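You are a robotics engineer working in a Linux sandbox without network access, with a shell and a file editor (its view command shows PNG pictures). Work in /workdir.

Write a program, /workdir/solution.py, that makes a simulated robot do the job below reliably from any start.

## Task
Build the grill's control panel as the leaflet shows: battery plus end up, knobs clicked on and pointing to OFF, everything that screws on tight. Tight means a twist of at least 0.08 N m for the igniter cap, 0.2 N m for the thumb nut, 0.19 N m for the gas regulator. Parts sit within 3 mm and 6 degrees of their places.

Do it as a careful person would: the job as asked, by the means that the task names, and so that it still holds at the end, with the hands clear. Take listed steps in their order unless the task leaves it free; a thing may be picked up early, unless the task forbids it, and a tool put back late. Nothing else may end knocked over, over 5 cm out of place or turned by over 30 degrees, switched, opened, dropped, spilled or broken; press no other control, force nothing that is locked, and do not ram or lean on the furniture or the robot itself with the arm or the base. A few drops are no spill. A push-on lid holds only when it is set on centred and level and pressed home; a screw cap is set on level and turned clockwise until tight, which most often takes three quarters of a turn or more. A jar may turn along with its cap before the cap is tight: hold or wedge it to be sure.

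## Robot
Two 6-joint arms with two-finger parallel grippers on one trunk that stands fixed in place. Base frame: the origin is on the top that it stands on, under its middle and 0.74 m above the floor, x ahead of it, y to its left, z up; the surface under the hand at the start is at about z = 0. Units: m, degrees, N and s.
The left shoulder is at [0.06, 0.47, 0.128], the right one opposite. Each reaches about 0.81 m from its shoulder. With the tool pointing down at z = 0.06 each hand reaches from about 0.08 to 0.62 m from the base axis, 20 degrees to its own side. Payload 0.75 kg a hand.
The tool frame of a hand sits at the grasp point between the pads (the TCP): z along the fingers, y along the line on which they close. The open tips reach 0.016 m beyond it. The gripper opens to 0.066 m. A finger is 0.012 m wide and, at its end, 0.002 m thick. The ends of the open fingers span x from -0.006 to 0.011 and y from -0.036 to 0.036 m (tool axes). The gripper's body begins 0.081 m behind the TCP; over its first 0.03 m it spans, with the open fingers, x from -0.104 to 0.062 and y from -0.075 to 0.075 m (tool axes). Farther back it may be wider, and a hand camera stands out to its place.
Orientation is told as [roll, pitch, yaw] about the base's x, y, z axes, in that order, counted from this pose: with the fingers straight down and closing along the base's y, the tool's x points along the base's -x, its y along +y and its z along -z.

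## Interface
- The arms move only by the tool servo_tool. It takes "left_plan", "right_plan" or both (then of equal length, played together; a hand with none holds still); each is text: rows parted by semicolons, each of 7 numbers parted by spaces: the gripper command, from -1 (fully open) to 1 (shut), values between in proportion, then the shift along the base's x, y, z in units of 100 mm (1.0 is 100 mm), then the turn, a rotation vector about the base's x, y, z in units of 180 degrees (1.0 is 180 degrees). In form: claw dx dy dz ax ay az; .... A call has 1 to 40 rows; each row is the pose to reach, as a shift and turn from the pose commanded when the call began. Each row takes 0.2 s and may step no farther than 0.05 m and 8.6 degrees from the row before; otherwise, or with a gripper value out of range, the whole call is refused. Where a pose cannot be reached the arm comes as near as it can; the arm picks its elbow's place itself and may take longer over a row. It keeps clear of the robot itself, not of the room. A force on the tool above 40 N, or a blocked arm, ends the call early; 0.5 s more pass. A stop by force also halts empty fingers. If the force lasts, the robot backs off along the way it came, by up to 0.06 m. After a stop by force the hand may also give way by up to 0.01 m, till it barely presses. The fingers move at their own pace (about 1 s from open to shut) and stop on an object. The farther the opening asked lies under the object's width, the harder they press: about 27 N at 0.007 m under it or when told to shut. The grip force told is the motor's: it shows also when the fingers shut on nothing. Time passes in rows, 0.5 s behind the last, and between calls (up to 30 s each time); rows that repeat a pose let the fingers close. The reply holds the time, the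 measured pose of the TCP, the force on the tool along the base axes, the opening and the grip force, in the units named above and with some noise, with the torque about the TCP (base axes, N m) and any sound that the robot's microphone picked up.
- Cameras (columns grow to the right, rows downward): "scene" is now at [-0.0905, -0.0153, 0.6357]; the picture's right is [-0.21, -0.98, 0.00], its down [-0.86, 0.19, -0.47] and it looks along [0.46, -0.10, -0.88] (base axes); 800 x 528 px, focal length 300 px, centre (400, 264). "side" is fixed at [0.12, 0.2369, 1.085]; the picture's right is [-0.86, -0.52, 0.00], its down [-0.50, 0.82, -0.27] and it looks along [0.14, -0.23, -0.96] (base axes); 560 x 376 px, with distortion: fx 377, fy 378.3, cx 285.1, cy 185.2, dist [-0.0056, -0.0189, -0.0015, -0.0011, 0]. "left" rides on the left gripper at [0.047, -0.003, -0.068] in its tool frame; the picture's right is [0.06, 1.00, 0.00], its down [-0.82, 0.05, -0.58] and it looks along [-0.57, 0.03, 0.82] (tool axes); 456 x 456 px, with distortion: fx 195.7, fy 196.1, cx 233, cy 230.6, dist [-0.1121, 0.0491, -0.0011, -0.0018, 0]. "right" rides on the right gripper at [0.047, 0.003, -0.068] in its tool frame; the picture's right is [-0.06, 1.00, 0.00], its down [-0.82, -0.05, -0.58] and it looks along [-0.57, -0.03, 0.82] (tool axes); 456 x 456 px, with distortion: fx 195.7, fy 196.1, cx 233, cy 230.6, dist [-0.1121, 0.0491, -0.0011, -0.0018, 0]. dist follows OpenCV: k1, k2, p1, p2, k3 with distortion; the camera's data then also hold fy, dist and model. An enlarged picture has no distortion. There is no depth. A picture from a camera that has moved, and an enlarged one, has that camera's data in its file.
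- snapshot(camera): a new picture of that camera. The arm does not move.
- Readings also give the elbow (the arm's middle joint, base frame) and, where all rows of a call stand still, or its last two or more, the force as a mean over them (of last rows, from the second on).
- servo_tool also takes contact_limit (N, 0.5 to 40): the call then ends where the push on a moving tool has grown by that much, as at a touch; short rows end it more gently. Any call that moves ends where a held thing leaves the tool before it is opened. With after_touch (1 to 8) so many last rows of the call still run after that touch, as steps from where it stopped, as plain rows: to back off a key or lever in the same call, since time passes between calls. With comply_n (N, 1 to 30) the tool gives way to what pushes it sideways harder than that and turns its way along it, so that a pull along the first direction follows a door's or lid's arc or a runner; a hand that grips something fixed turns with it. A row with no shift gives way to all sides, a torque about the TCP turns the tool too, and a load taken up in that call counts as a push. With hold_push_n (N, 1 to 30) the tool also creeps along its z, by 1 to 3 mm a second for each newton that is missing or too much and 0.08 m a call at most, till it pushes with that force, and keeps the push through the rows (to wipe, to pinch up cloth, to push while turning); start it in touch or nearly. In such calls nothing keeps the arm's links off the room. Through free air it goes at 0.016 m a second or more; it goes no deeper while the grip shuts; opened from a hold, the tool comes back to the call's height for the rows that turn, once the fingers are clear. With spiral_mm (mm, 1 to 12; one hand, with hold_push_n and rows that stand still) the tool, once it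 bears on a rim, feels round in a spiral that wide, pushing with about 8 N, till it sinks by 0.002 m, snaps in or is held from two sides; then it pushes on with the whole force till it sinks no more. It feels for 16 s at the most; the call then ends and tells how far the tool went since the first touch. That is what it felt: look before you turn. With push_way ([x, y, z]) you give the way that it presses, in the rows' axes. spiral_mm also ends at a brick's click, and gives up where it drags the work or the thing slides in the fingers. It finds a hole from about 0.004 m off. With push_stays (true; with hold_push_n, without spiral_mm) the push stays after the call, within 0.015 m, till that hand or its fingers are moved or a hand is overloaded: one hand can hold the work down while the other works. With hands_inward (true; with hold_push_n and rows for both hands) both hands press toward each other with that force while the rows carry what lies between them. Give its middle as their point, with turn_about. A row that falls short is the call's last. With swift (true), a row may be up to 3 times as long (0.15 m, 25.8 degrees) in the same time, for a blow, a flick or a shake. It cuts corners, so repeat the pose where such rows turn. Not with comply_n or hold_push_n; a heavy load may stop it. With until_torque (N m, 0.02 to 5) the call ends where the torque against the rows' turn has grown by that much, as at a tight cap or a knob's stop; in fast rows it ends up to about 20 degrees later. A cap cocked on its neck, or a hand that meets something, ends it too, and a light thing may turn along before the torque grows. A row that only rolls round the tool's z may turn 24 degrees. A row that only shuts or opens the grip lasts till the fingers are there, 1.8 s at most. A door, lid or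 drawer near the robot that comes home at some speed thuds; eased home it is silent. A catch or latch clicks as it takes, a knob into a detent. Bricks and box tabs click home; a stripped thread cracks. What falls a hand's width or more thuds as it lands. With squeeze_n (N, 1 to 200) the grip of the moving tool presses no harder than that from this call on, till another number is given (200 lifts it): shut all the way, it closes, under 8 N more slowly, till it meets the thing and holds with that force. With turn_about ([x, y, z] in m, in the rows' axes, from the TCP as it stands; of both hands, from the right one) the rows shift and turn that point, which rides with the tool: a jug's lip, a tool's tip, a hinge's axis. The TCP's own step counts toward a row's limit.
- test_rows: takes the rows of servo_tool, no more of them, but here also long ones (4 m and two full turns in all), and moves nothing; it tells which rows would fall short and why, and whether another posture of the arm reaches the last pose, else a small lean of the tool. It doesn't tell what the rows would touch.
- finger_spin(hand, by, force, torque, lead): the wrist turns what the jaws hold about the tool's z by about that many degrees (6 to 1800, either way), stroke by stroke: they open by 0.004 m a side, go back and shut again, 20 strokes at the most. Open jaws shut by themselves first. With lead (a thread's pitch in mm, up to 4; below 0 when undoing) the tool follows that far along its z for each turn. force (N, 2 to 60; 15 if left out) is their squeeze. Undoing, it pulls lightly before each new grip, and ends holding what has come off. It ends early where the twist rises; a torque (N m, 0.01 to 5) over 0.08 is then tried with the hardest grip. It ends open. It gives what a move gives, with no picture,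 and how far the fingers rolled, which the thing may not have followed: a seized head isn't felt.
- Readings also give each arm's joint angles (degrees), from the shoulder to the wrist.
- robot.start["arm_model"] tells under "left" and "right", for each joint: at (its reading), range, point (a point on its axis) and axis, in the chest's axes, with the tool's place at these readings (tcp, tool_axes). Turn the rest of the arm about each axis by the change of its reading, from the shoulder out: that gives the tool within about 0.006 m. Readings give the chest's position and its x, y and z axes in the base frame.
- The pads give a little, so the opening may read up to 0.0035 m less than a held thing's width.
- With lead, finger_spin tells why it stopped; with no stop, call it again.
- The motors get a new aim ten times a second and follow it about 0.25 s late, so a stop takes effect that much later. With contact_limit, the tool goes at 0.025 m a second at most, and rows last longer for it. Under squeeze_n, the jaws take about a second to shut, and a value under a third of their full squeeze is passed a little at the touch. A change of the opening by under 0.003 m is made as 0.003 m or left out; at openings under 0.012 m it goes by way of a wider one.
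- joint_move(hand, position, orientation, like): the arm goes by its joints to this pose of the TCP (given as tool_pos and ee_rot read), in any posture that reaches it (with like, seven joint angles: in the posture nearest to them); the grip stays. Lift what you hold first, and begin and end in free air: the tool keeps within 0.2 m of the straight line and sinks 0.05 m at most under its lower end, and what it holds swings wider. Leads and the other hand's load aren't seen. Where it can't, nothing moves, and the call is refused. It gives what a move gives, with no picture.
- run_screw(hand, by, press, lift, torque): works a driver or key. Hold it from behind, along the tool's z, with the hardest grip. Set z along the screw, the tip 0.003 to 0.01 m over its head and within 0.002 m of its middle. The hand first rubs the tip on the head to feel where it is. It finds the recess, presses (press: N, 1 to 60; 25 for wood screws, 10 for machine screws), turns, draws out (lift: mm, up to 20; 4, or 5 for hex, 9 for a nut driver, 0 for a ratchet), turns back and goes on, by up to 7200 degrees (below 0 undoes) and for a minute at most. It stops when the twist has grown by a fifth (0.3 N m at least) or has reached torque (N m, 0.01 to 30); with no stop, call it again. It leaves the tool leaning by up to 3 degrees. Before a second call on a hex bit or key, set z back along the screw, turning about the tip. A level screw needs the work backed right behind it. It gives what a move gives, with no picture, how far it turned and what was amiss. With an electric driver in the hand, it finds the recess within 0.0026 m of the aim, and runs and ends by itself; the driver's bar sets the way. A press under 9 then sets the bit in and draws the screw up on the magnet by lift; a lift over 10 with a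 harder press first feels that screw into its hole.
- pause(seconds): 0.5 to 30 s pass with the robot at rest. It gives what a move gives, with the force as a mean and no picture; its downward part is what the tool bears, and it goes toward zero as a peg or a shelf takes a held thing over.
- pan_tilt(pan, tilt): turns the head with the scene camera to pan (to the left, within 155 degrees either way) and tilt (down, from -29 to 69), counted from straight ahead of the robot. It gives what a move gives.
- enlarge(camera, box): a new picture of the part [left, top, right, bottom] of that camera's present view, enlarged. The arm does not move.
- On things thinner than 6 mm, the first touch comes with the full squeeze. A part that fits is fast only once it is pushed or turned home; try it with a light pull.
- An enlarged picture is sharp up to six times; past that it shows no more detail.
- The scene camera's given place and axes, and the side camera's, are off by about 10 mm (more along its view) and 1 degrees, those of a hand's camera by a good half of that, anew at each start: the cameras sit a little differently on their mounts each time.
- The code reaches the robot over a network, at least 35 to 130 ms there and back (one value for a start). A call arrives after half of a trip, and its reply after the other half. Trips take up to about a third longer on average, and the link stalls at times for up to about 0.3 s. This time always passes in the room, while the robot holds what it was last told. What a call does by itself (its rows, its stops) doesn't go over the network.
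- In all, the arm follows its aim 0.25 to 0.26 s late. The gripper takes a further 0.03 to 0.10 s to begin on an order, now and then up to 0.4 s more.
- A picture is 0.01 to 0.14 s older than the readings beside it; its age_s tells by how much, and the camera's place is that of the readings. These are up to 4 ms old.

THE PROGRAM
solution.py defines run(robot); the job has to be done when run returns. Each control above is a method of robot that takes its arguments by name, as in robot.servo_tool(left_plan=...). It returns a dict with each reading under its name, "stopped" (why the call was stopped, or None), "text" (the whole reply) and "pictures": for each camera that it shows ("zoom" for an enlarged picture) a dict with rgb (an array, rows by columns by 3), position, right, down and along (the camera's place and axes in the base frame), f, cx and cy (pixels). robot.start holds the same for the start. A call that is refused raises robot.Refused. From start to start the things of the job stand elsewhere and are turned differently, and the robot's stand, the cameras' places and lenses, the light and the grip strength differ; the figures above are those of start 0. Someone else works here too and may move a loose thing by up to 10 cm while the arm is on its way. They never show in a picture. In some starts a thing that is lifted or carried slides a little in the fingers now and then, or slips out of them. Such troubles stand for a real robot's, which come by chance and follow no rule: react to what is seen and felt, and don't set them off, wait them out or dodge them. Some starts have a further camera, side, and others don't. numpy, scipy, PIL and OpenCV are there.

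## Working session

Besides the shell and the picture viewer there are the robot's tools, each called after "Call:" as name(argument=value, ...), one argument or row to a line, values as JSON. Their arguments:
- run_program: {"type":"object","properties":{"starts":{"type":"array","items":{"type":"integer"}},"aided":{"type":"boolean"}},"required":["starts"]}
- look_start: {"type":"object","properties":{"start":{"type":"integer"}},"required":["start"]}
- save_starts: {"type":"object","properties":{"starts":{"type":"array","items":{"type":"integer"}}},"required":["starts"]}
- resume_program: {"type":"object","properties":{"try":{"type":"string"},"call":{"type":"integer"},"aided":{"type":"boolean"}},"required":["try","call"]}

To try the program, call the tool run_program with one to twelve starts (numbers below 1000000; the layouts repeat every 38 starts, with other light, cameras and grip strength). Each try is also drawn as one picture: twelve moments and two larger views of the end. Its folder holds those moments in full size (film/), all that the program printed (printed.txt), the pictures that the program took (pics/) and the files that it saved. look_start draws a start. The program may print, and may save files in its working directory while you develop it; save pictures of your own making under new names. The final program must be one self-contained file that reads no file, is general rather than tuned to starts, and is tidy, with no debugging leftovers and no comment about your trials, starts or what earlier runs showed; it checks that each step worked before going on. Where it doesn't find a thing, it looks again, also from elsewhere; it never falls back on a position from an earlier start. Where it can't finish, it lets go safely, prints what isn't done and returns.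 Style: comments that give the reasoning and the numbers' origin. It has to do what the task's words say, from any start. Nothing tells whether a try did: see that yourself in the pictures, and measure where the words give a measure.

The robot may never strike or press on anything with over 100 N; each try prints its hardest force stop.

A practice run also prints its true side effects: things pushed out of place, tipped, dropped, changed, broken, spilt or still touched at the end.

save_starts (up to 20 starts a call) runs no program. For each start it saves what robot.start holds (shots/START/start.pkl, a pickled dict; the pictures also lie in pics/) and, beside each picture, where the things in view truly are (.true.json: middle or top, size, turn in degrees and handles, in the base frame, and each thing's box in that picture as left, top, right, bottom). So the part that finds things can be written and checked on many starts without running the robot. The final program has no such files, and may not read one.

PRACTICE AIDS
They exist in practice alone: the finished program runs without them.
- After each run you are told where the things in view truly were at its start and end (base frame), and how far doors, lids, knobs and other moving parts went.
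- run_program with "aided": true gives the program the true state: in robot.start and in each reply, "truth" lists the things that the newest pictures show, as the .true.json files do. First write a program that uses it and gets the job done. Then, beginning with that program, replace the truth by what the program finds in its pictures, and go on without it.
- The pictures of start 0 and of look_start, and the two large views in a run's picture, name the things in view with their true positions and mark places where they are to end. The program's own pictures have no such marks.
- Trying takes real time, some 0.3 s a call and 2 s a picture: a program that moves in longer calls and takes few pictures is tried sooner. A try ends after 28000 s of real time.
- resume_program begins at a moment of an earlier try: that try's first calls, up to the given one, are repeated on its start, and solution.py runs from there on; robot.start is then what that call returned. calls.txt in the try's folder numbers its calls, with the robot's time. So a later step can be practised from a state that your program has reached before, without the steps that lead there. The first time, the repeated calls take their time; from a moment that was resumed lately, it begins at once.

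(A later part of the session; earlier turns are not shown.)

```bash
cd /workdir && cat src/p2_things.py src/p3_arm.py
```

```text
# ---------------------------------------------------------------------------------------------
# The things of the job. Sizes were measured by fitting these shapes to enlarged pictures. Each
# has its origin under its middle; the manifold's x runs to the igniter's end, its y away from the pipe.
# ---------------------------------------------------------------------------------------------

STEMS, POCKET, STUDS, INLET = (-57, 5, 67), 133, (-110, 180), -173      # places along the manifold


def manifold_shape():
    shape = Shape(2).box((-200, 200), (-34, 34), (12, 20), "steel", 0.5)
    for span in ((-180, -150), (155, 185)):
        shape.box(span, (-55, 55), (0, 12), "black", 2)
    shape.box((-186, -160), (-27, 13), (20, 40), "black", 2)
    shape.turned([(5.8, 40), (5.8, 53), (5, 54), (0, 54)], "brass", at=(INLET, 0, 0))
    shape.turned([(5.5, -160), (5.5, 82.5), (0, 82.5)], "black", at=(0, -20.5, 25.5), axis=X)
    for x in STUDS:
        shape.box((x - 10, x + 10), (-18, 18), (20, 56), "steel", 0.7)
        shape.turned([(2.9, 56), (2.9, 70), (1.9, 71), (0, 71)], "steel", at=(x, 0, 0))

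    def wall(x, inward, half, span, top, paint):
        section = [(0, 20), (3.2, 20), (3.2, top), (2.4, top), (0, top - 2.2)]
        shape.solid([(x, 0, z) - inward * (half + out) + np.cross(Z, inward) * end
                     for out, z in section for end in span], paint)

    for x, (long, wide, top, paint) in [(x, (12.8, 11.9, 33, "black")) for x in STEMS] + [
            (POCKET, (16.7, 13.7, 30.8, "steel"))]:
        for inward in (X, -X):
            wall(x, inward, long, (-wide - 3.2, wide + 3.2), top, paint)
        wall(x, Y, wide, (-long, long), top, paint)
        for span in [(-long, -5.5), (5.5, long)] if paint == "black" else [(-long, long)]:
            wall(x, -Y, wide, span, top, paint)
    return shape


def valve_shape():
    shape = Shape(1).box((-11.57, 11.57), (-10.51, 10.51), (0, 25.68), "brass", 3 / 4)
    shape.solid([(6.88 * np.sin(a), 6.88 * np.cos(a), z) for a in np.radians(np.arange(0, 360, 60))
                 for z in (25.68, 29.84)], "brass")
    shape.turned([(3.39, 29.84), (3.39, 60.30), (2.05, 62), (0, 62)], "brass")
    return shape.turned([(4.39, 10.51), (4.39, 20.93), (1.88, 24.78), (0, 24.78)], "brass", at=(0, 0, 7.53), axis=Y)


def igniter_shape():
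    shape = Shape(1).box((-16, 16), (-12.74, 12.74), (0, 9.99), "blue", 3 / 4)
    for side in (-1, 1):
        shape.box((side * 8.96, side * 16), (-12.74, 12.74), (0, 25.28), "blue", 3 / 4)
    return shape.turned([(10.28, 9.99), (10.28, 51.35), (8.56, 51.35), (7.75, 49.61)], "blue")


def panel_shape():
    shape = Shape(2)
    holes = [(-145, 3.5), (-92, 11.5), (-30, 11.5), (32, 11.5), (98, 11.5), (145, 3.5)]
    for x, radius in holes:
        around = np.linspace(0, 2 * np.pi, int(3 * radius))
        shape.line(np.c_[x + radius * np.cos(around), radius * np.sin(around), 14 + 0 * around], Z)
    ends = [-162] + [x + side * radius for x, radius in holes for side in (-1, 1)] + [162]
    for span in zip(ends[::2], ends[1::2]):
        shape.block(corners(span, (-13, 13), (11, 14)))
    for side in (-1, 1):
        shape.block(corners((-162, 162), (side * 13, side * 29), (11, 14)))
        shape.block(corners((-162, 162), (side * 27, side * 29), (0, 14)))
        shape.line([(-162, side * 28.4, 14), (162, side * 28.4, 14)], Z)
        shape.line([(-162, side * 29, 0), (162, side * 29, 0)], side * Y)
        shape.line([(side * 162, -29, 14), (side * 162, 29, 14)], Z)
        shape.stripe((-150, 150), (side * 16, side * 16), 14, "red", edges=False)
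    shape.line([(-128, -23.9, 14), (128, -23.9, 14)], Z)
    return shape.stripe((-125, 125), (-27.5, -24), 14, "white", edges=False)


def nut_shape():
    return Shape(1).turned([(0, 0), (8.48, 0), (8.48, 4.37), (12.16, 4.37), (12.16, 14.34), (4.00, 14.34),
                            (3.41, 13.81)], ["steel"] * 4 + ["white", "steel"])


def bezel_shape():
    return Shape(1).turned([(0, 0), (10.01, 0), (10.01, 5.86), (21.07, 5.86), (21.07, 13.90), (5.71, 13.90),
                            (5.31, 12.61)], ["steel"] * 4 + ["white", "steel"])


def knob_shape():
    shape = Shape(1).turned([(0, 0), (16.85, 0), (16.85, 7.18), (0, 7.18)], "black")
    shape.box((-7.01, 7.01), (-16.38, 16.38), (5, 25.74), "black", 2.50)
    return shape.stripe((-1.70, 1.70), (1.87, 15.58), 25.74, "white")


def battery_shape():
    return Shape(1).turned([(0, 0), (6.86, 0), (6.86, 33.24), (6.86, 48.14), (2.27, 48.14), (2.27, 50), (0, 50)],
                           ["steel", "green", "steel", "white", "white", "white"])


def cap_shape():
    return Shape(1).turned([(0, 2.41), (14.40, 2.41), (14.40, 25.01), (8.96, 25.01), (8.96, 29), (0, 29)],
                           ["black", "black", "black", "red", "red"])


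def regulator_shape():
    return Shape(1).turned([(0, 0), (12.01, 0), (12.01, 14.51), (23.01, 21.01), (23.01, 34.01), (12.41, 41.51),
                            (12.41, 53.51), (9.21, 53.51), (8.61, 51.51)],
                           ["brass", "brass", "steel", "steel", "steel", "brass", "brass", "brass"])


def stand_shape():
    shape = Shape(1).box((-20.01, 20.01), (-20.02, 20.02), (0, 4.01), "wood")
    return shape.turned([(11.01, 4.01), (11.01, 20.01), (8.01, 20.01), (7.51, 18.01)], "wood")


def leaflet_shape():
    """The leaflet leans back by 30 degrees; its origin is the middle of its foot."""
    sheet = Shape(5).box((-210, 210), (0, 300), (-3, 0), "paper")
    for x in np.linspace(-201, 201, 5):
        sheet.line([(x, 9, 0), (x, 270, 0)], Z)
    for y in np.linspace(9, 270, 4):
        sheet.line([(-201, y, 0), (201, y, 0)], Z)
    return Shape().add(sheet, pose(turn=X * 60))


def robot_shape():
    """The head's post, which leans back, and the arms' bases."""
    shape = Shape(5).turned([(56, 0), (56, 12), (45, 12), (45, 45), (0, 45)], "black")
    shape.turned([(26, 0), (26, 300)], "black", axis=(-0.3, 0, 1))
    for y in (-470, 470):
        shape.turned([(108, 0), (108, 10), (72, 10), (72, 85), (50, 85), (50, 170), (0, 170)], "black", at=(60, y, 0))
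        shape.box((-140, 0), (y - 60, y + 60), (0, 70), "black")
    return shape


@functools.lru_cache(maxsize=None)
def hand_shape(width):
    """The room that the hand takes up, in the tool's frame: fingers, rail, camera, bracket and wrist."""
    shape = Shape()
    rings = [((-2, 8), (0, 2), 16), ((-10, 14), (0, 12), -6), ((-25, 24), (6, 27), -50), ((-25, 24), (6, 28), -81)]
    rings = [corners(xs, ys, [z]) + Y * width / 2 for xs, ys, z in rings]
    for side in (-1, 1):
        shape.block(np.vstack(rings[:2]) * (1, side, 1))
        shape.block(np.vstack(rings[1:]) * (1, side, 1))
    for spans in [((-38, 38), (-75, 75), (-81, -111)), ((45, 70), (-14, 14), (-55, -111)),
                  ((-104, 0), (-26, 26), (-83, -135)), ((-40, 40), (-40, 40), (-111, -235))]:
        shape.block(corners(*spans))
    return shape


@functools.lru_cache(maxsize=None)
def fingers_shape(width):
    """The edges of both fingers that the hand's camera sees, in the tool's frame, and what they hide."""
    shape = Shape(0.6)
    rim = np.array([(13.71, 13.95, -11.82), (8.03, 1.65, 16.23), (8.03, 0.05, 16.23), (-1.70, -0.07, 15.91),
                    (-25.59, 6.62, -49.48)])
    window = np.array([(4.83, 3.55, -17.74), (1.86, 1.82, -1.20), (-15.68, 6.72, -49.56)])
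    root = np.array([(24, 6.7, -50), (24, 26, -50), (-24, 26, -50), (-1.7, 1.65, 16)])
    for side in (-1, 1):
        placed = [(points + Y * width / 2) * (1, side, 1) for points in (rim, window, root)]
        shape.line(placed[0], unit(X - Z)).line(placed[1], unit(X - Z))
        shape.block(np.vstack(placed))
    return shape


MANIFOLD, LEAFLET, ROBOT = manifold_shape(), leaflet_shape(), robot_shape()


class Kind:
    """A kind of part, and how it is handled.
    period: the turn after which it looks the same (0 if round); seats: its places on the manifold;
    grips: (turn of the hand, width, height of the fingertips above its foot);
    mouth: how far above its place it first meets the work; onto: the part that it goes on, if any;
    torque: what is tight, if it screws on."""

    def __init__(self, name, shape, period, seats=(), grips=(), mouth=0.0, onto=None, torque=0.0, rest=0.0, clicks=False, pace=8):
        self.name, self.shape, self.period, self.grips = name, shape, period, grips
        self.seats = [pose((x, 0, z)) for x, z in seats]
        self.mouth, self.onto, self.torque, self.rest, self.clicks, self.pace = mouth, onto, torque, rest, clicks, pace
        self.height = shape.bounds()[:, 2].max()
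        self.radius = np.linalg.norm(shape.cloud[:, :2], axis=1).max()
        self.turns = np.array([pose(turn=Z * yaw) for yaw in range(0, 360, period or 15)])


VALVE = Kind("valve", valve_shape(), 360, [(x, 20) for x in STEMS],
             [(90, 23.5, 16), (270, 23.5, 16), (0, 21.5, 16), (180, 21.5, 16)]
             + [(yaw, 7, 36, 40) for yaw in range(0, 360, 15)], 13)
IGNITER = Kind("igniter", igniter_shape(), 180, [(POCKET, 20)], [(yaw, 20.5, 32) for yaw in range(0, 360, 15)], 10)
PANEL = Kind("panel", panel_shape(), 360, [(35, 45)], [(0, 58, 3), (180, 58, 3)], 16)
NUT = Kind("thumb nut", nut_shape(), 0, [(x, 59) for x in STUDS], [(0, 24.5, 4)], 12, torque=0.2, rest=6, pace=22)
BEZEL = Kind("bezel", bezel_shape(), 0, [(x, 53) for x in STEMS], [(0, 42, 4.5)], 30, rest=2)
KNOB = Kind("knob", knob_shape(), 360, [(x, 67.7) for x in STEMS],
            [(90, 14, 11), (270, 14, 11), (0, 33, 11), (180, 33, 11)]
            + [(yaw, 33.5, 2.5, 30) for yaw in range(0, 360, 15)], 16, VALVE, rest=2, clicks=True)
BATTERY = Kind("battery", battery_shape(), 0, [(POCKET, 30)], [(0, 14, 43)], 41, IGNITER)
CAP = Kind("igniter cap", cap_shape(), 0, [(POCKET, 59)], [(0, 29, 12)], 12, IGNITER, torque=0.08, rest=4)
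REGULATOR = Kind("regulator", regulator_shape(), 0, [(INLET, 40)], [(0, 46, 22)], 13, torque=0.19, rest=4)
STAND = Kind("stand", stand_shape(), 90)
LEAFLET_ORDER = [VALVE, IGNITER, PANEL, NUT, BEZEL, KNOB, BATTERY, CAP, REGULATOR]
STEPS = [(kind, seat) for kind in LEAFLET_ORDER for seat in kind.seats]


class Thing:
    def __init__(self, kind, T):
        self.kind, self.T = kind, T


# ---------------------------------------------------------------------------------------------
# The arms
# ---------------------------------------------------------------------------------------------

# Link lengths and the forward set of the elbow, from the joints' places in robot.start["arm_model"].
UPPER_ARM, FOREARM, WRIST_TO_TCP, ELBOW_SET = 305.94, 300.0, 200.0, 11.31
FINGERS_DOWN = np.diag([-1.0, 1.0, -1.0])
OPEN = 66.0


def hand_pose(at, yaw, tilt=0.0):
    """The fingers pointing down, or tilted about the line on which they close."""
    return pose(at, euler("ZY", (yaw, tilt)) @ FINGERS_DOWN)


def camera_of(picture):
    u, _, v = np.linalg.svd(np.array([picture[key] for key in ("right", "down", "along")], float).T)
    return pose(1000 * np.asarray(picture["position"]), u @ v)


def enlarge(robot, name, lens, camera, points, border):
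    """An enlarged picture that just holds the points, for a camera at the given pose."""
    p = carry(inv(camera), points)
    flat = np.clip(p[:, :2] / np.maximum(p[:, 2:], 1.0), -1.6, 1.6)
    k1, k2 = lens.get("dist", (0.0, 0.0))[:2]
    r2 = np.square(flat).sum(1, keepdims=True)
    pixels = flat * (1 + k1 * r2 + k2 * r2 * r2) * lens["f"] + (lens["cx"], lens["cy"])
    size = np.array(lens["rgb"].shape[1::-1], float)
    low, high = np.clip(pixels.min(0), 0, size), np.clip(pixels.max(0), 0, size)
    half = size / 2 * np.clip(((high - low) / size).max() + border, 1 / 6, 1)
    middle = np.clip((low + high) / 2, half, size - half)
    box = [int(round(edge)) for edge in (*(middle - half), *(middle + half))]
    return robot.enlarge(camera=name, box=box)["pictures"]["zoom"]


class Arm:
    """One arm. It is steered in joint angles, since both of its faults are the joints':
    each lags behind its command by its friction, and each reads off by a fixed angle."""

    def __init__(self, robot, side):
        self.robot, self.side = robot, side
        start = robot.start
        self.shoulder = 1000 * (np.array(start["chest position"]) + start["arm_model"][side]["point"][1])
        # The waist meets the robot's body at 77 degrees inward and 65 outward (test_rows tells);
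        # at 30 the elbow is 8 mm from full stretch. The other limits are those of arm_model.
        inward = -1 if side == "left" else 1
        waist = sorted((76.5 * inward, -64.0 * inward))
        self.low = np.array([waist[0], -104, 30, -175, 12, -172], float)
        self.high = np.array([waist[1], 70, 178, 175, 126, 172], float)
        self.error = np.zeros(6)                # true angle minus reading
        self.claw = -1.0
        self.refused = []                       # poses that the robot would not take
        self.take(start)
        self.lag = self.slack(self.read)[0]     # command minus reading
        self.lens = start["pictures"][side]
        self.told_mount = inv(self.place(self.read)) @ camera_of(self.lens)
        self.mount = self.told_mount
        # At rest the arm points a little outward, where it hides nothing from the head's camera.
        self.rest = hand_pose((self.shoulder + (256, -45 * inward, 0)) * (1, 1, 0) + 260 * Z, -10 * inward)

    # Kinematics. Both work on one pose or on a stack of them.

    def place(self, q):
        q = np.asarray(q, float)
        fore = euler("ZY", np.stack([q[..., 0], q[..., 1] + q[..., 2]], -1))
        upper = euler("ZY", np.stack([q[..., 0], q[..., 1] + ELBOW_SET], -1))
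        T = np.zeros(q.shape[:-1] + (4, 4))
        T[..., :3, :3], T[..., 3, 3] = fore @ euler("ZYZ", q[..., 3:]), 1
        T[..., :3, 3] = (self.shoulder + UPPER_ARM * upper[..., 2] + FOREARM * fore[..., 2]
                         + WRIST_TO_TCP * T[..., :3, 2])
        return T

    def joints(self, T):
        """Joint angles for a tool pose; out of reach, the elbow comes out straight."""
        wrist = T[..., :3, 3] - WRIST_TO_TCP * T[..., :3, 2] - self.shoulder
        bend = np.arccos(np.clip(((wrist ** 2).sum(-1) - UPPER_ARM ** 2 - FOREARM ** 2)
                                 / (2 * UPPER_ARM * FOREARM), -1, 1))
        waist = np.arctan2(wrist[..., 1], wrist[..., 0])
        lean = (np.arctan2(np.hypot(wrist[..., 0], wrist[..., 1]), wrist[..., 2])
                - np.arctan2(FOREARM * np.sin(bend), UPPER_ARM + FOREARM * np.cos(bend)))
        R = np.swapaxes(euler("ZY", np.degrees(np.stack([waist, lean + bend], -1))), -1, -2) @ T[..., :3, :3]
        q = [waist, lean, bend, np.arctan2(R[..., 1, 2], R[..., 0, 2]),
             np.arccos(np.clip(R[..., 2, 2], -1, 1)), np.arctan2(R[..., 2, 1], -R[..., 2, 0])]
        return np.degrees(np.stack(q, -1)) + (0, -ELBOW_SET, ELBOW_SET, 0, 0, 0)

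    @staticmethod
    def slack(q):
        """Command minus reading that the arm's weight causes at each joint, and how far friction lets
        it vary either way. Both grow with the links' lever; the factors are fitted to measured moves."""
        upper, fore, hand = (np.sin(np.radians(a)) for a in
                             (q[..., 1] + ELBOW_SET, q[..., 1] + q[..., 2], q[..., 1] + q[..., 2] + q[..., 4]))
        shoulder, elbow, none = upper + 0.52 * fore + 0.31 * hand, fore + 0.43 * hand, 0 * hand
        sag = -np.stack([none, 0.94 * shoulder, 0.5 * elbow, none, 0.26 * hand, none], -1)
        return sag, np.array([0.06, 0.22, 0.2, 0.1, 0.12, 0.14]) + np.abs(sag) * (0, 0.4, 0.2, 0, 0, 0)

    def readings_for(self, T):
        return self.joints(T) - self.error

    @property
    def tool(self):
        """Where the tool truly is, as far as is known."""
        return self.place(self.read + self.error)

    def take(self, reply):
        turn = euler("xyz", reply[self.side + "_ee_rot"]) @ FINGERS_DOWN
        self.read = self.joints(pose(1000 * np.array(reply[self.side + "_tool_pos"]), turn))
        self.width = 1000 * reply[self.side + "_width"]
        self.squeeze = reply[self.side + "_finger_force"]
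        self.reply = reply

    def leeway(self, T):
        """The degrees left to the nearest joint limit, for one pose or a stack."""
        q = self.readings_for(T)
        # Rolled toward the forearm, the hand's bracket takes up about 20 degrees of the wrist's bend.
        bracket = 106 + np.maximum(0, 150 - np.abs(q[..., 5])) - q[..., 4]
        return np.minimum(np.minimum(q - self.low, self.high - q).min(-1), bracket)

    def base_room(self, T):
        """The robot keeps the fingers about 132 mm and their rail 155 mm from the waist's axis (test_rows
        tells, give or take 20 mm by direction). This is what one pose, or a stack, leaves beyond that."""
        points = np.array([(0, y * half, z, 1) for half, z in ((44, 0), (35, -95)) for y in (-1, 0, 1)]).T
        distances = np.linalg.norm((T @ points)[..., :2, :] - self.shoulder[:2, None], axis=-2)
        return (distances - np.repeat((132, 155), 3)).min(-1)

    def can_take(self, T):
        """Asks the robot whether it would bring the tool down to a pose, and notes it if not."""
        above = self.within_reach(shifted(T, Z * 100))
        path = np.vstack([self.sweep(self.tool, above), self.line(above, T)])
        rows = self.place(path[np.linspace(0, len(path) - 1, 30).astype(int)])
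        reply = self.robot.test_rows(**self.plan(rows))
        if any("fall short" in key and "30" in str(value).split("(")[0] for key, value in reply.items()):
            self.refused.append(T)
            return False
        return True

    def within_reach(self, T):
        """Pose T, leaning out about the TCP no more than the arm needs to reach it."""
        if self.leeway(T) > 2:
            return T
        outward = unit((T[:3, 3] - self.shoulder) * (1, 1, 0))
        turns = Rotation.from_rotvec(np.outer(np.arange(0, 40, 0.5), np.cross(outward, Z)), degrees=True)
        leaning = np.tile(T, (len(turns), 1, 1))
        leaning[:, :3, :3] = turns.as_matrix() @ T[:3, :3]
        leeway = self.leeway(leaning)
        return leaning[np.argmax(leeway >= min(2, leeway.max() - 1))]

    # Motion

    def plan(self, aims):
        steps = [gap(self.place(self.read + self.lag), aim) / np.repeat((100, 180), 3) for aim in aims]
        return {self.side + "_plan": ";".join(" ".join(f"{value:.5f}" for value in (self.claw, *step)) for step in steps)}

    def send(self, aims, **options):
        """Commands the tool through the aims, one to a row. False if the robot ended that early."""
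        for first in range(0, len(aims), 40):
            rows = aims[first:first + 40]
            self.take(self.robot.servo_tool(**self.plan(rows), **options))
            self.lag = wrap(self.joints(rows[-1]) - self.read)
            if self.reply["stopped"] or any("out of reach" in key for key in self.reply):
                self.lag = np.zeros(6)
                return False
        return True

    def follow(self, path, stride=45.0, turn=8.0, pressing=False, **options):
        """Runs along finely spaced joint readings, each command led by the joint's play."""
        sag, play = self.slack(path)
        leads = [np.clip(self.lag - sag[0], -play[0], play[0])]
        for step, limit in zip(np.diff(np.vstack([self.read, path]), axis=0), play):
            leads.append(np.clip(leads[-1] + 4 * step, -limit, limit))
        lags = sag + leads[1:]
        aims = self.place(np.vstack([self.read + self.lag, path + lags]))
        moves = np.array([gap(a, b) for a, b in zip(aims, aims[1:])])
        # A row goes a stride or a turn at most; the first and the last are short, so nothing jerks.
        cost = np.r_[0, np.cumsum(np.maximum(np.linalg.norm(moves[:, :3], axis=1) / stride,
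                                             np.linalg.norm(moves[:, 3:], axis=1) / turn))]
        total = cost[-1]
        marks = [*np.linspace(0.5, total - 0.5, int(total) + 1), total - 0.12] if total > 1 else [0.8 * total]
        rows = []
        for at in np.interp([*marks, total], cost, np.arange(len(cost))):
            index = min(int(at), len(moves) - 1)
            rows.append(moved(aims[index], moves[index] * (at - index)))
        done = self.send(rows, **options)
        if done and not pressing:
            self.lag = lags[-1]
        return done

    def line(self, A, B):
        step = gap(A, B)
        count = int(max(length(step[:3]) / 4, length(step[3:]) / 1.5)) + 1
        return self.readings_for(np.array([moved(A, step * (k + 1) / count) for k in range(count)]))

    def sweep(self, A, B):
        """The way by the joints, which keeps inside their limits, levelled where the reach allows."""
        start, goal = self.readings_for(A), self.readings_for(B)
        share = np.linspace(0, 1, int(np.abs(goal - start).max()) + 3)[1:]
        path = start + share[:, None] * (goal - start)
        poses = self.place(path + self.error)
        poses[:, 2, 3] = A[2, 3] + share * (B[2, 3] - A[2, 3])
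        return self.readings_for(poses) if self.leeway(poses).min() > self.leeway(np.array([A, B])).min().clip(max=6) - 1 else path

    def run(self, path, **options):
        if not self.follow(path, **options):
            if not self.reply["stopped"]:
                self.refused.append(self.place(path[-1] + self.error))
            raise Setback(f"the {self.side} arm fell short: {self.reply['stopped'] or 'out of reach'}")

    def go(self, T, within=None, **options):
        """Moves in a straight line; with a tolerance, corrects until the readings agree."""
        self.run(self.line(self.tool, T), **options)
        for _ in range(4 if within else 0):
            miss = gap(self.tool, T)
            if length(miss[:2]) < within and abs(miss[2]) < 1.5 * within and length(miss[3:]) < within:
                break
            self.run(self.line(self.tool, T))

    def roll(self, to, turn=22.0, **options):
        """Rolls the hand about its own axis to a reading of the last joint. False if it stopped before."""
        command = self.read + self.lag
        rolls = np.linspace(command[5], to, int(abs(to - command[5]) / turn) + 2)[1:]
        return self.send([self.place(np.r_[command[:5], roll]) for roll in rolls], **options)

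    def push(self, force, **options):
        """Presses straight down with a force; the robot takes the push back when the call ends."""
        self.send([self.place(self.read + self.lag)] * 5, hold_push_n=force, push_way=[0, 0, -1], **options)
        self.lag = self.slack(self.read)[0]

    def relax(self):
        """Takes the command back to where the arm is, so that it no longer presses."""
        self.follow(self.read[None])

    def grip(self, width, **options):
        self.claw, lag = float(np.clip(1 - 2 * width / OPEN, -1, 1)), self.lag
        self.send([self.place(self.read + lag)], **options)
        self.lag = lag

    # The hand's camera

    def look(self, points, border=0.1):
        picture = enlarge(self.robot, self.side, self.lens, self.tool @ self.mount, points, border)
        return View(picture, self.tool @ self.mount)

    def upper_arm(self):
        shape = Shape()
        elbow = self.shoulder + UPPER_ARM * euler("ZY", (self.read[0], self.read[1]))[:, 2]
        shape.block(np.vstack([end + corners(*[(-28, 28)] * 3) for end in (self.shoulder, elbow)]))
        return shape

    def fingers(self):
        """The fingers as something that hides what is behind them."""
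        return fingers_shape(round(self.width)), self.tool, 1.5

    def find_camera(self):
        """Finds how the camera truly sits on the hand, from where the fingers show at three openings."""
        views, shapes = [], []
        for width in (33, 50, OPEN):
            self.grip(width)
            views.append(self.look(carry(self.tool, corners((-10, 15), (-45, 45), (-25, 16))), border=0.05))
            views[-1].camera = self.told_mount
            shapes.append(fingers_shape(self.width))
        fits = []
        for ahead in (0, -10, 10, -20, 20):
            T = locate(shapes[0], [pose(self.told_mount[:3, 2] * ahead)], views[0], 20, (8, 8, 8, 0.6, 0.6, 0.6)).T
            fits.append(fit(shapes, T, views, (8, 8, 8, 0.6, 0.6, 0.6), expected=pose()))
        best = max(fits, key=lambda each: each.support)
        if best.support < 0.7:
            raise Setback(f"the {self.side} camera does not show its fingers clearly")
        self.mount = inv(best.T) @ self.told_mount


class Head:
    """The scene camera."""

    def __init__(self, robot):
        self.robot = robot
        self.lens = robot.start["pictures"]["scene"]
        self.told = camera_of(self.lens)
        self.mount = pose()         # the true pose of the camera within the one that is told

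    def look(self, points, border=0.02):
        camera = self.told @ self.mount
        p = carry(inv(camera), points)
        if (np.abs(p[:, :2]) * self.lens["f"] > 0.92 * p[:, 2:] * (self.lens["cx"], self.lens["cy"])).any():
            x, y, z = np.mean(points, axis=0) - camera[:3, 3]
            self.robot.pan_tilt(pan=float(np.degrees(np.arctan2(y, x))),
                                tilt=float(min(np.degrees(np.arctan2(-z, np.hypot(x, y))), 68)))
            camera = camera_of(self.robot.snapshot(camera="scene")["pictures"]["scene"]) @ self.mount
        picture = enlarge(self.robot, "scene", self.lens, camera, points, border)
        self.told = camera_of(picture)
        return View(picture, self.told @ self.mount)

    def find_camera(self, view, shape, known, seen):
        """Finds how the camera truly sits, from a thing at a known pose that a view showed at another."""
        from_camera = Shape().add(shape, inv(view.camera) @ known)
        found = fit(from_camera, seen @ inv(known) @ view.camera, [view], (10, 10, 10, 1, 1, 1), expected=view.camera)
        self.mount = self.mount @ inv(found.T) @ view.camera
```

```bash
cd /workdir && cat src/p4_bench.py src/p5_survey.py src/p6_plan.py
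```

```text
# ---------------------------------------------------------------------------------------------
# The bench: where the manifold is, and how far the arms and cameras are off
# ---------------------------------------------------------------------------------------------

# How far each joint may read off: these make up the 2 to 6 degrees that the tool is said to be off.
JOINT_SPREAD = np.array([1.0, 0.7, 0.8, 2.2, 1.5, 3.0])


class Bench:
    def __init__(self, robot):
        self.robot = robot
        self.arms = [Arm(robot, side) for side in ("left", "right")]
        self.head = Head(robot)
        self.random = np.random.default_rng(0)
        self.manifold = self.leaflet = None
        self.loose = []                     # things on the table
        self.mounted = []                   # things on the manifold, with poses in its frame
        self.work = MANIFOLD                # the manifold with all that is on it

    def scenery(self, but=None):
        """Everything that stands about, as (shape, pose)."""
        return [(self.work, self.manifold), (LEAFLET, self.leaflet), (ROBOT, pose())] + [
            (thing.kind.shape, thing.T) for thing in self.loose if thing is not but]

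    def spot_manifold(self):
        """Finds the manifold in a wide picture, however it is turned."""
        view = self.head.look(corners((150, 520), (-380, 420), [0]))
        guesses = [pose((330, y, 0), Z * yaw) for y in (-120, 20, 160) for yaw in range(0, 360, 3)]
        rough = locate(self.work, guesses, view, 130, (20, 20, 10, 1, 1, 5), tries=5)
        view = self.head.look(carry(rough.T, MANIFOLD.bounds(25)))
        found = locate(self.work, [spun(rough.T, yaw) for yaw in (-2, 0, 2)], view, 25, (20, 20, 10, 1, 1, 5))
        if found.support < 0.45:
            raise Setback("the manifold is not to be seen")
        # The camera's height is off, the table's is not: slide the manifold along the line of sight onto it.
        self.manifold = pose(view.at_height(view.project(found.T[:3, 3]), 0), Z * yaw_of(found.T))
        return view, found.T

    def check_manifold(self):
        """Looks whether the manifold still stands where it stood, and follows it if not."""
        view = self.head.look(carry(self.manifold, self.work.bounds(40)))
        found = locate(self.work, [self.manifold], view, 6, (5, 5, 1, 0.2, 0.2, 1))
        if found.support < 0.5:
            self.spot_manifold()
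        elif np.abs(gap(self.manifold, found.T)[[0, 1, 5]] * (1, 1, 3)).max() > 3:
            self.manifold = pose(found.T[:3, 3] * (1, 1, 0), Z * yaw_of(found.T))

    def spot_leaflet(self):
        view = self.head.look(carry(self.manifold, corners((-340, 340), (150, 450), (0, 270))))
        guesses = [self.manifold @ pose((x, 250, 0), Z * yaw) for x in (-100, 100) for yaw in range(-30, 31, 2)]
        self.leaflet = locate(LEAFLET, guesses, view, 120, (20, 20, 3, 1, 1, 4)).T

    def viewpoints(self, arm):
        """Four poses well above the manifold that see much of it and differ in every joint."""
        along = carry(self.manifold, corners(np.linspace(-200, 200, 11), [0], [30]))
        chosen = []
        for wanted in [(0, 0, 190), (75, 20, 150), (-75, -10, 150), (0, -20, 140)]:
            roll, tilt, height = wanted
            options = []
            for x, y in itertools.product(range(-180, 181, 45), range(-120, 61, 30)):
                at = carry(self.manifold, (x, y, height))
                T = hand_pose(at, roll + yaw_of(self.manifold) + 90, tilt)
                if arm.leeway(T) > 8 and length((at - arm.shoulder)[:2]) > 260:
                    p = carry(inv(T @ arm.mount), along)
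                    u, v = p[:, 0] / p[:, 2], p[:, 1] / p[:, 2]
                    seen = (p[:, 2] > 0) & (np.abs(u) < 0.9) & (v > -0.9) & ((v < -0.2) | (np.abs(u) < 0.3))
                    options.append(((seen / p[:, 2]).sum(), T))
            chosen += [max(options, key=lambda each: each[0])[1]] if options else []
        return chosen

    def calibrate(self):
        """Solves for both arms' joint errors and the manifold's place, from its pose in several pictures."""
        for arm in self.arms:
            arm.run(arm.sweep(arm.tool, arm.rest))
            arm.find_camera()
        head_view, in_head_view = self.spot_manifold()
        spotted, sights = self.manifold, []
        spread = np.r_[JOINT_SPREAD, JOINT_SPREAD, 15, 15, 1.5]
        state, covariance = np.zeros(15), np.diag(spread ** 2)

        def manifold_at(x):
            return moved(spotted, np.r_[x[12:14], 0, 0, 0, x[14]])

        def camera_at(x, k, read):
            return self.arms[k].place(read + x[6 * k:6 * k + 6]) @ self.arms[k].mount

        def misses(x):
            # A sight is good to about 1 mm and a third of a degree.
            return np.concatenate([x / spread] + [
                gap(manifold_at(x) @ near, camera_at(x, k, read) @ seen @ near) * np.repeat((1, 3), 3)
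                for k, read, seen, near in sights])

        for k, arm in enumerate(self.arms):
            count = len(sights)
            for T in self.viewpoints(arm):
                arm.run(arm.sweep(arm.tool, T))
                view = arm.look(carry(self.manifold, MANIFOLD.bounds(10)))
                guesses = [view.camera @ inv(camera_at(x, k, arm.read)) @ manifold_at(x)
                           for x in self.random.multivariate_normal(state, covariance, 40)]
                found = locate(MANIFOLD, guesses, view, 30, (15, 15, 15, 5, 5, 5), [arm.fingers()], tries=4)
                if found.support < 0.55:
                    continue
                near = pose((np.clip(carry(inv(found.T), view.camera[:3, 3])[0], -150, 150), 0, 30))
                sights.append((k, arm.read, inv(view.camera) @ found.T, near))
                solved = least_squares(misses, state, loss="soft_l1", f_scale=2)
                state, covariance = solved.x, np.linalg.inv(solved.jac.T @ solved.jac)
                self.manifold = manifold_at(state)
                self.arms[0].error, self.arms[1].error = state[:6], state[6:12]
            arm.run(arm.sweep(arm.tool, arm.rest))
            if len(sights) < count + 2:
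                raise Setback(f"the {arm.side} camera does not show the manifold clearly")
        self.head.find_camera(head_view, MANIFOLD, self.manifold, in_head_view)


# ---------------------------------------------------------------------------------------------
# Finding the loose things
# ---------------------------------------------------------------------------------------------

TABLE = corners((-30, 640), (-640, 640), [0])       # as much of the top as the arms can reach

# The ranges of View.tint for each paint, counted from the table's tint, as measured on the parts.
PAINTS = {"brass": ((0.3, 0.1, -9), (9, 9, 9)), "red": ((0.15, -9, -9), (9, -0.2, 9)),
          "blue": ((-9, -0.25, -9), (-0.38, 0.02, 0)), "green": ((-0.3, 0.07, -9), (0.2, 9, -0.3)),
          "black": ((-0.45, -0.13, -9), (0.15, 0.07, -0.5)), "white": ((-0.5, -0.17, -0.25), (-0.1, 0.05, 9)),
          "steel": ((-0.5, -0.13, -0.9), (0.15, 0.06, 9)), "wood": ((0.2, -0.06, -1.3), (1.0, 0.17, 9))}


def paint_match(view, shape, T, wood, others=()):
    """How well the colours in the picture agree with the shape's (0 to 1); each paint counts alike."""
    points, normals = shape.faces[:, :3], shape.faces[:, 3:]
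    index = np.flatnonzero((unit(carry(inv(T), view.camera[:3, 3]) - points) * normals).sum(1) > 0.3)
    index = index[view.unhidden(shape, T, points[index], others)]
    u, v = np.round(view.project(carry(T, points[index]))).astype(int).T
    tint, paint = view.tint[v, u] - wood, np.array(shape.paint)[index]
    shares = [((tint[paint == name] > low) & (tint[paint == name] < high)).all(1).mean()
              for name, (low, high) in PAINTS.items() if (paint == name).sum() >= 4]
    return float(np.mean(shares)) if shares else 0.0


def table_mask(view):
    u, v = np.meshgrid(*map(np.arange, view.size))
    ground = view.at_height(np.dstack([u, v]), 0)
    ahead = (ground - view.camera[:3, 3]) @ view.camera[:3, 2] > 0
    return ahead & ((ground > TABLE.min(0)) & (ground < TABLE.max(0)))[..., :2].all(-1)


def blobs(view, wood, covered, least):
    """Patches of the table, largest first, that are not wood and that nothing known covers."""
    tint = view.tint - wood
    odd = ((np.abs(tint[..., 0]) > 0.15) | (np.abs(tint[..., 1]) > 0.09) | (tint[..., 2] < -0.85)) & ~covered
    scale = view.f / length(view.at_height(view.size / 2, 0) - view.camera[:3, 3])
    # The gaps between the planks are under 3 mm wide.
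    odd = cv2.morphologyEx(odd.astype(np.uint8), cv2.MORPH_OPEN, np.ones((int(3 * scale) + 2,) * 2))
    count, labels, stats, _ = cv2.connectedComponentsWithStats(odd)
    order = 1 + np.argsort(-stats[1:, cv2.CC_STAT_AREA])
    return [labels == k for k in order if stats[k, cv2.CC_STAT_AREA] > least * scale ** 2]


def identify(view, blob, wood, others):
    """The kind and the pose that best explain a blob, with a score from 0 to 1."""
    pixels = np.argwhere(blob)[:, ::-1]
    ground = view.at_height(pixels, 10)
    axis = np.linalg.eigh(np.cov(ground[:, :2].T))[1][:, 1]
    long = np.ptp(ground[:, :2] @ axis) > 170
    results = []
    for kind in [PANEL] if long else [each for each in LEAFLET_ORDER + [STAND] if each is not PANEL]:
        at = view.at_height(pixels.mean(0), kind.height / 2) * (1, 1, 0)
        if long:
            turns = [np.degrees(np.arctan2(axis[1], axis[0])) + np.arange(-6, 7, 2) + end for end in (0, 180)]
        else:
            turns = np.array_split(np.arange(0, kind.period or 1, 15), max(1, kind.period // 90))
        for yaws in turns:
            found = locate(kind.shape, [pose(at, Z * yaw) for yaw in yaws], view, 12 + kind.radius / 3,
                           (10, 10, 1.5, 0.7, 0.7, 10), others, tries=1)
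            covers = (view.silhouette(kind.shape, found.T, 1.5) & blob).sum() / blob.sum()
            score = found.support * paint_match(view, kind.shape, found.T, wood, others) * covers ** 0.3
            results.append((score, Thing(kind, found.T)))
    return max(results, key=lambda each: each[0])


class Survey:
    """Takes stock of the table: each patch that nothing known explains is looked at closely."""

    def __init__(self, bench):
        self.bench = bench

    def covered(self, view):
        """Pixels that are off the table or show something known."""
        shapes = self.bench.scenery() + [(arm.upper_arm(), pose()) for arm in self.bench.arms]
        return ~table_mask(view) | np.any([view.silhouette(shape, T, 5) for shape, T in shapes], axis=0)

    def scan(self, look, view, wood, least):
        bench, done = self.bench, np.zeros(view.rgb.shape[:2], bool)
        for _ in range(25):
            left = blobs(view, wood, self.covered(view) | done, least)
            if not left:
                break
            ground = view.at_height(np.argwhere(left[0])[:, ::-1], 10)
            close = look(corners(*zip(ground.min(0) - 35, ground.max(0) + 35)))
            u, v = np.clip(close.project(ground), 0, close.size - 1).astype(int).T
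            blob = max(blobs(close, wood, self.covered(close), 40), key=lambda each: each[v, u].sum(), default=None)
            if blob is None or not blob[v, u].any():
                done |= left[0]
                continue
            score, thing = identify(close, blob, wood, [(shape, T, 1) for shape, T in bench.scenery()])
            if score > 0.42 and all(length((thing.T - other.T)[:3, 3]) > 12 for other in bench.loose):
                bench.loose.append(thing)
                if (view.silhouette(thing.kind.shape, thing.T, 5) & left[0]).any():
                    continue
            done |= left[0]

    def run(self):
        head = self.bench.head
        self.bench.loose = []
        wide = head.look(TABLE * (1, 0.8, 1))
        wood = np.median(wide.tint[~self.covered(wide)], axis=0)
        # The panel is taken from the wide picture, where it lies whole; small things need closer ones.
        self.scan(head.look, wide, wood, 6000)
        for y, x in itertools.product((-640, -320, 0, 320), (-30, 305)):
            self.scan(head.look, head.look(corners((x, x + 335), (y, y + 320), (0, 30)), 0), wood, 70)


# ---------------------------------------------------------------------------------------------
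# Planning: which hand, which grip, and by which way
# ---------------------------------------------------------------------------------------------

TRAVEL_HEIGHT = 115.0       # the finished work is under 100 mm high
RELAY = 60.0                # a grip that costs more is weighed against setting the part down between
TILTS = range(-45, 46, 5)


class Grip:
    """How a hand takes a part: G is the tool's pose in the part's frame."""

    def __init__(self, arm, kind, tilt, yaw, width, tip, cost=0):
        self.arm, self.width, self.tilt = arm, width, tilt
        self.opening = min(width + 20, OPEN)
        turn = hand_pose((0, 0, 0), yaw, tilt)
        # The middle of the pads lies 3 mm off the roll axis; a part that is to spin belongs on the axis.
        pad = carry(turn, (1 if kind.torque and not tilt else 3, 0, 11))
        lowest = carry(turn, [(-2, 0, 16), (8, 0, 16)])[:, 2].min()
        self.G = shifted(turn, (-pad[0], -pad[1], tip - lowest))
        self.clear = kind.height - tip + 8      # the rise that takes the fingers off the part
        self.cost = cost + tilt ** 2 / 40


def clearance(cloud, T, shapes):
    """How near the shapes, given in the frame T, come to the cloud's points."""
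    least = 30.0
    for shape in shapes:
        box = carry(T, shape.bounds(least))
        near = np.all([(axis > low) & (axis < high) for axis, low, high in zip(cloud.T, box.min(0), box.max(0))], 0)
        if near.any():
            least = min(least, shape.distance(carry(inv(T), cloud[near])).min())
    return least


def lowest_point(T, shapes):
    return min(carry(T, np.vstack(shape.hulls))[:, 2].min() for shape in shapes)


def strain(arm, poses, rise):
    """A cost for working near the joints' limits, at the poses and on the way down to them."""
    leeway = np.minimum(arm.leeway(poses), arm.leeway(pose(Z * rise) @ poses))
    room = arm.base_room(poses)
    return np.where((leeway > 2) & (room > -20), 60 / np.maximum(leeway, 2) + np.maximum(0, 12 - room) ** 2 / 15, np.inf)


class Planner:
    def __init__(self, bench):
        self.bench = bench

    def cloud(self, but=None):
        return np.asfortranarray(np.vstack([carry(T, shape.cloud) for shape, T in self.bench.scenery(but)]))

    def best_turn(self, grip, parts, rise, opening, cloud):
        """Of a part's like poses, the one at which the hand works with most ease: (cost, pose)."""
        tools = parts @ grip.G
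        strains = strain(grip.arm, tools, rise)
        hand = hand_shape(round(opening))
        best = np.inf, None
        for k in np.argsort(strains):
            if strains[k] >= best[0]:
                break
            if any(length(gap(tools[k], T) / (15, 15, 200, 3, 3, 3)) < 1 for T in grip.arm.refused):
                continue
            over_table = carry(tools[k], np.vstack(hand.hulls[4:]))[:, 2].min() - 8
            room = min(over_table, *(clearance(cloud, shifted(tools[k], Z * up), [hand]) for up in (0, rise)))
            if room > 1 and strains[k] + 40 / room < best[0]:
                best = strains[k] + 40 / room, parts[k]
        return best

    def plan(self, thing, seat):
        """(cost, grip, the part's pose to take it at, the pose to bring it to, whether that is its seat)."""
        kind, cloud = thing.kind, self.cloud(but=thing)
        starts, ends, plans = {}, {}, []
        grips = [Grip(arm, kind, tilt, *way) for tilt in TILTS for arm in self.bench.arms for way in kind.grips]
        for grip in sorted(grips, key=lambda each: each.cost):
            arm, tilt = grip.arm, grip.tilt
            if any(cost < min(2 * grip.cost + 8, RELAY) for cost, *_ in plans):
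                break
            start = self.best_turn(grip, thing.T @ kind.turns, grip.clear, grip.opening, cloud)
            end = (np.inf, None) if kind.torque and tilt else self.best_turn(
                grip, self.bench.manifold @ seat @ kind.turns, kind.mouth + 10, grip.width + 10, cloud)
            plans.append((2 * grip.cost + start[0] + end[0], grip, start[1], end[1], True))
            for options, (cost, T) in ((starts, start), (ends, end)):
                if cost + grip.cost < options.get((arm, tilt), [np.inf])[0]:
                    options[arm, tilt] = cost + grip.cost, grip, T
        best = min(plans, key=lambda each: each[0])
        if best[0] > RELAY and starts and ends:
            best = min([best] + self.relays(kind, list(starts.values()), list(ends.values()), cloud),
                       key=lambda each: each[0])
        return best

    def relays(self, kind, starts, ends, cloud):
        """Plans that set the part down on a free place, from where another grip can mount it."""
        floor = np.full((160, 280), 255, np.uint8)      # 5 mm cells
        origin = np.array([-50, -700])
        cells = np.round((cloud[cloud[:, 2] < TRAVEL_HEIGHT, :2] - origin) / 5).astype(int)
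        floor[tuple(np.clip(cells, 0, np.array(floor.shape) - 1).T)] = 0
        free = 5 * cv2.distanceTransform(floor, cv2.DIST_L2, 5)
        spots = np.array([pose((x, y, 0)) for x in range(140, 541, 20) for y in range(-420, 421, 20)])
        spots = spots[:, None] @ np.array([pose(turn=Z * yaw) for yaw in range(0, 360, 15)])
        foot = kind.shape.cloud[::len(kind.shape.cloud) // 80 + 1]
        cells = np.round((spots[..., :2, :2] @ foot[:, :2].T + spots[..., :2, 3:] - origin[:, None]) / 5).astype(int)
        room = free[np.clip(cells[..., 0, :], 0, 159), np.clip(cells[..., 1, :], 0, 279)].min(-1)
        usable = room > 10
        if not usable.any():
            return []
        choices = []
        for options in (starts, ends):
            costs = np.full((len(options), *usable.shape), np.inf)
            for row, (cost, grip, _) in zip(costs, options):
                row[usable] = cost + grip.cost + strain(grip.arm, spots[usable] @ grip.G, grip.clear)
            choices.append(costs if kind.period else costs.min(2, keepdims=True))
        bound = choices[0].min(0) + choices[1].min(0) + 400 / np.maximum(room if kind.period else room[:, :1], 1)
        plans = []
        for spot, yaw in zip(*np.unravel_index(np.argsort(bound, axis=None)[:40], bound.shape)):
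            legs = []
            for options, costs in zip((starts, ends), choices):
                cost, grip, T = options[np.argmin(costs[:, spot, yaw])]
                ease, there = self.best_turn(grip, spots[spot, yaw] @ kind.turns, grip.clear, grip.opening, cloud)
                legs.append((cost + grip.cost + ease, grip, T, there))
            if np.isfinite(bound[spot, yaw]):
                plans.append((legs[0][0] + legs[1][0] + 400 / room[spot, yaw], *legs[0][1:], False))
        return plans

    def rise(self, arm, T, shapes):
        """Poses from T straight up to the travel height."""
        poses = [T]
        while lowest_point(poses[-1], shapes) < TRAVEL_HEIGHT:
            poses.append(arm.within_reach(shifted(T, Z * 4 * len(poses))))
        return poses

    def route(self, arm, start, goal, load=None, but=None):
        """Joint readings that lead up, over and down to the goal, clear of everything."""
        shapes = [hand_shape(round(arm.width))] + ([load] if load else [])
        up, down = self.rise(arm, start, shapes), self.rise(arm, goal, shapes)[::-1]
        ends = arm.joints(np.array([up[-1], down[0]]))
        # Where the direct way is not clear, the hand turns over the open middle of its own side.
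        inward = np.sign(-arm.shoulder[1])
        middle = [arm.place((45 * inward, 0, 90, 0, 90, roll)) for roll in ends[:, 5]]
        middle = [pose(T[:3, 3] * (1, 1, 0) + 220 * Z, T[:3, :3]) for T in middle]
        cloud, routes = self.cloud(but), []
        for vias in ([], middle[:1], middle[1:], middle):
            stops = [up[-1], *vias, down[0]]
            over = np.vstack([arm.sweep(a, b) for a, b in zip(stops, stops[1:])])
            poses = arm.place(over[::2] + arm.error)
            room = min(min(clearance(cloud, T, shapes), lowest_point(T, shapes) - 80) for T in poses)
            routes.append((room, over))
            if room > 14:
                break
        room, over = max(routes, key=lambda each: each[0])
        if room < 2:
            raise Setback(f"there is no clear way for the {arm.side} arm")
        return np.vstack([arm.readings_for(np.array(up)), over, arm.readings_for(np.array(down))])
```

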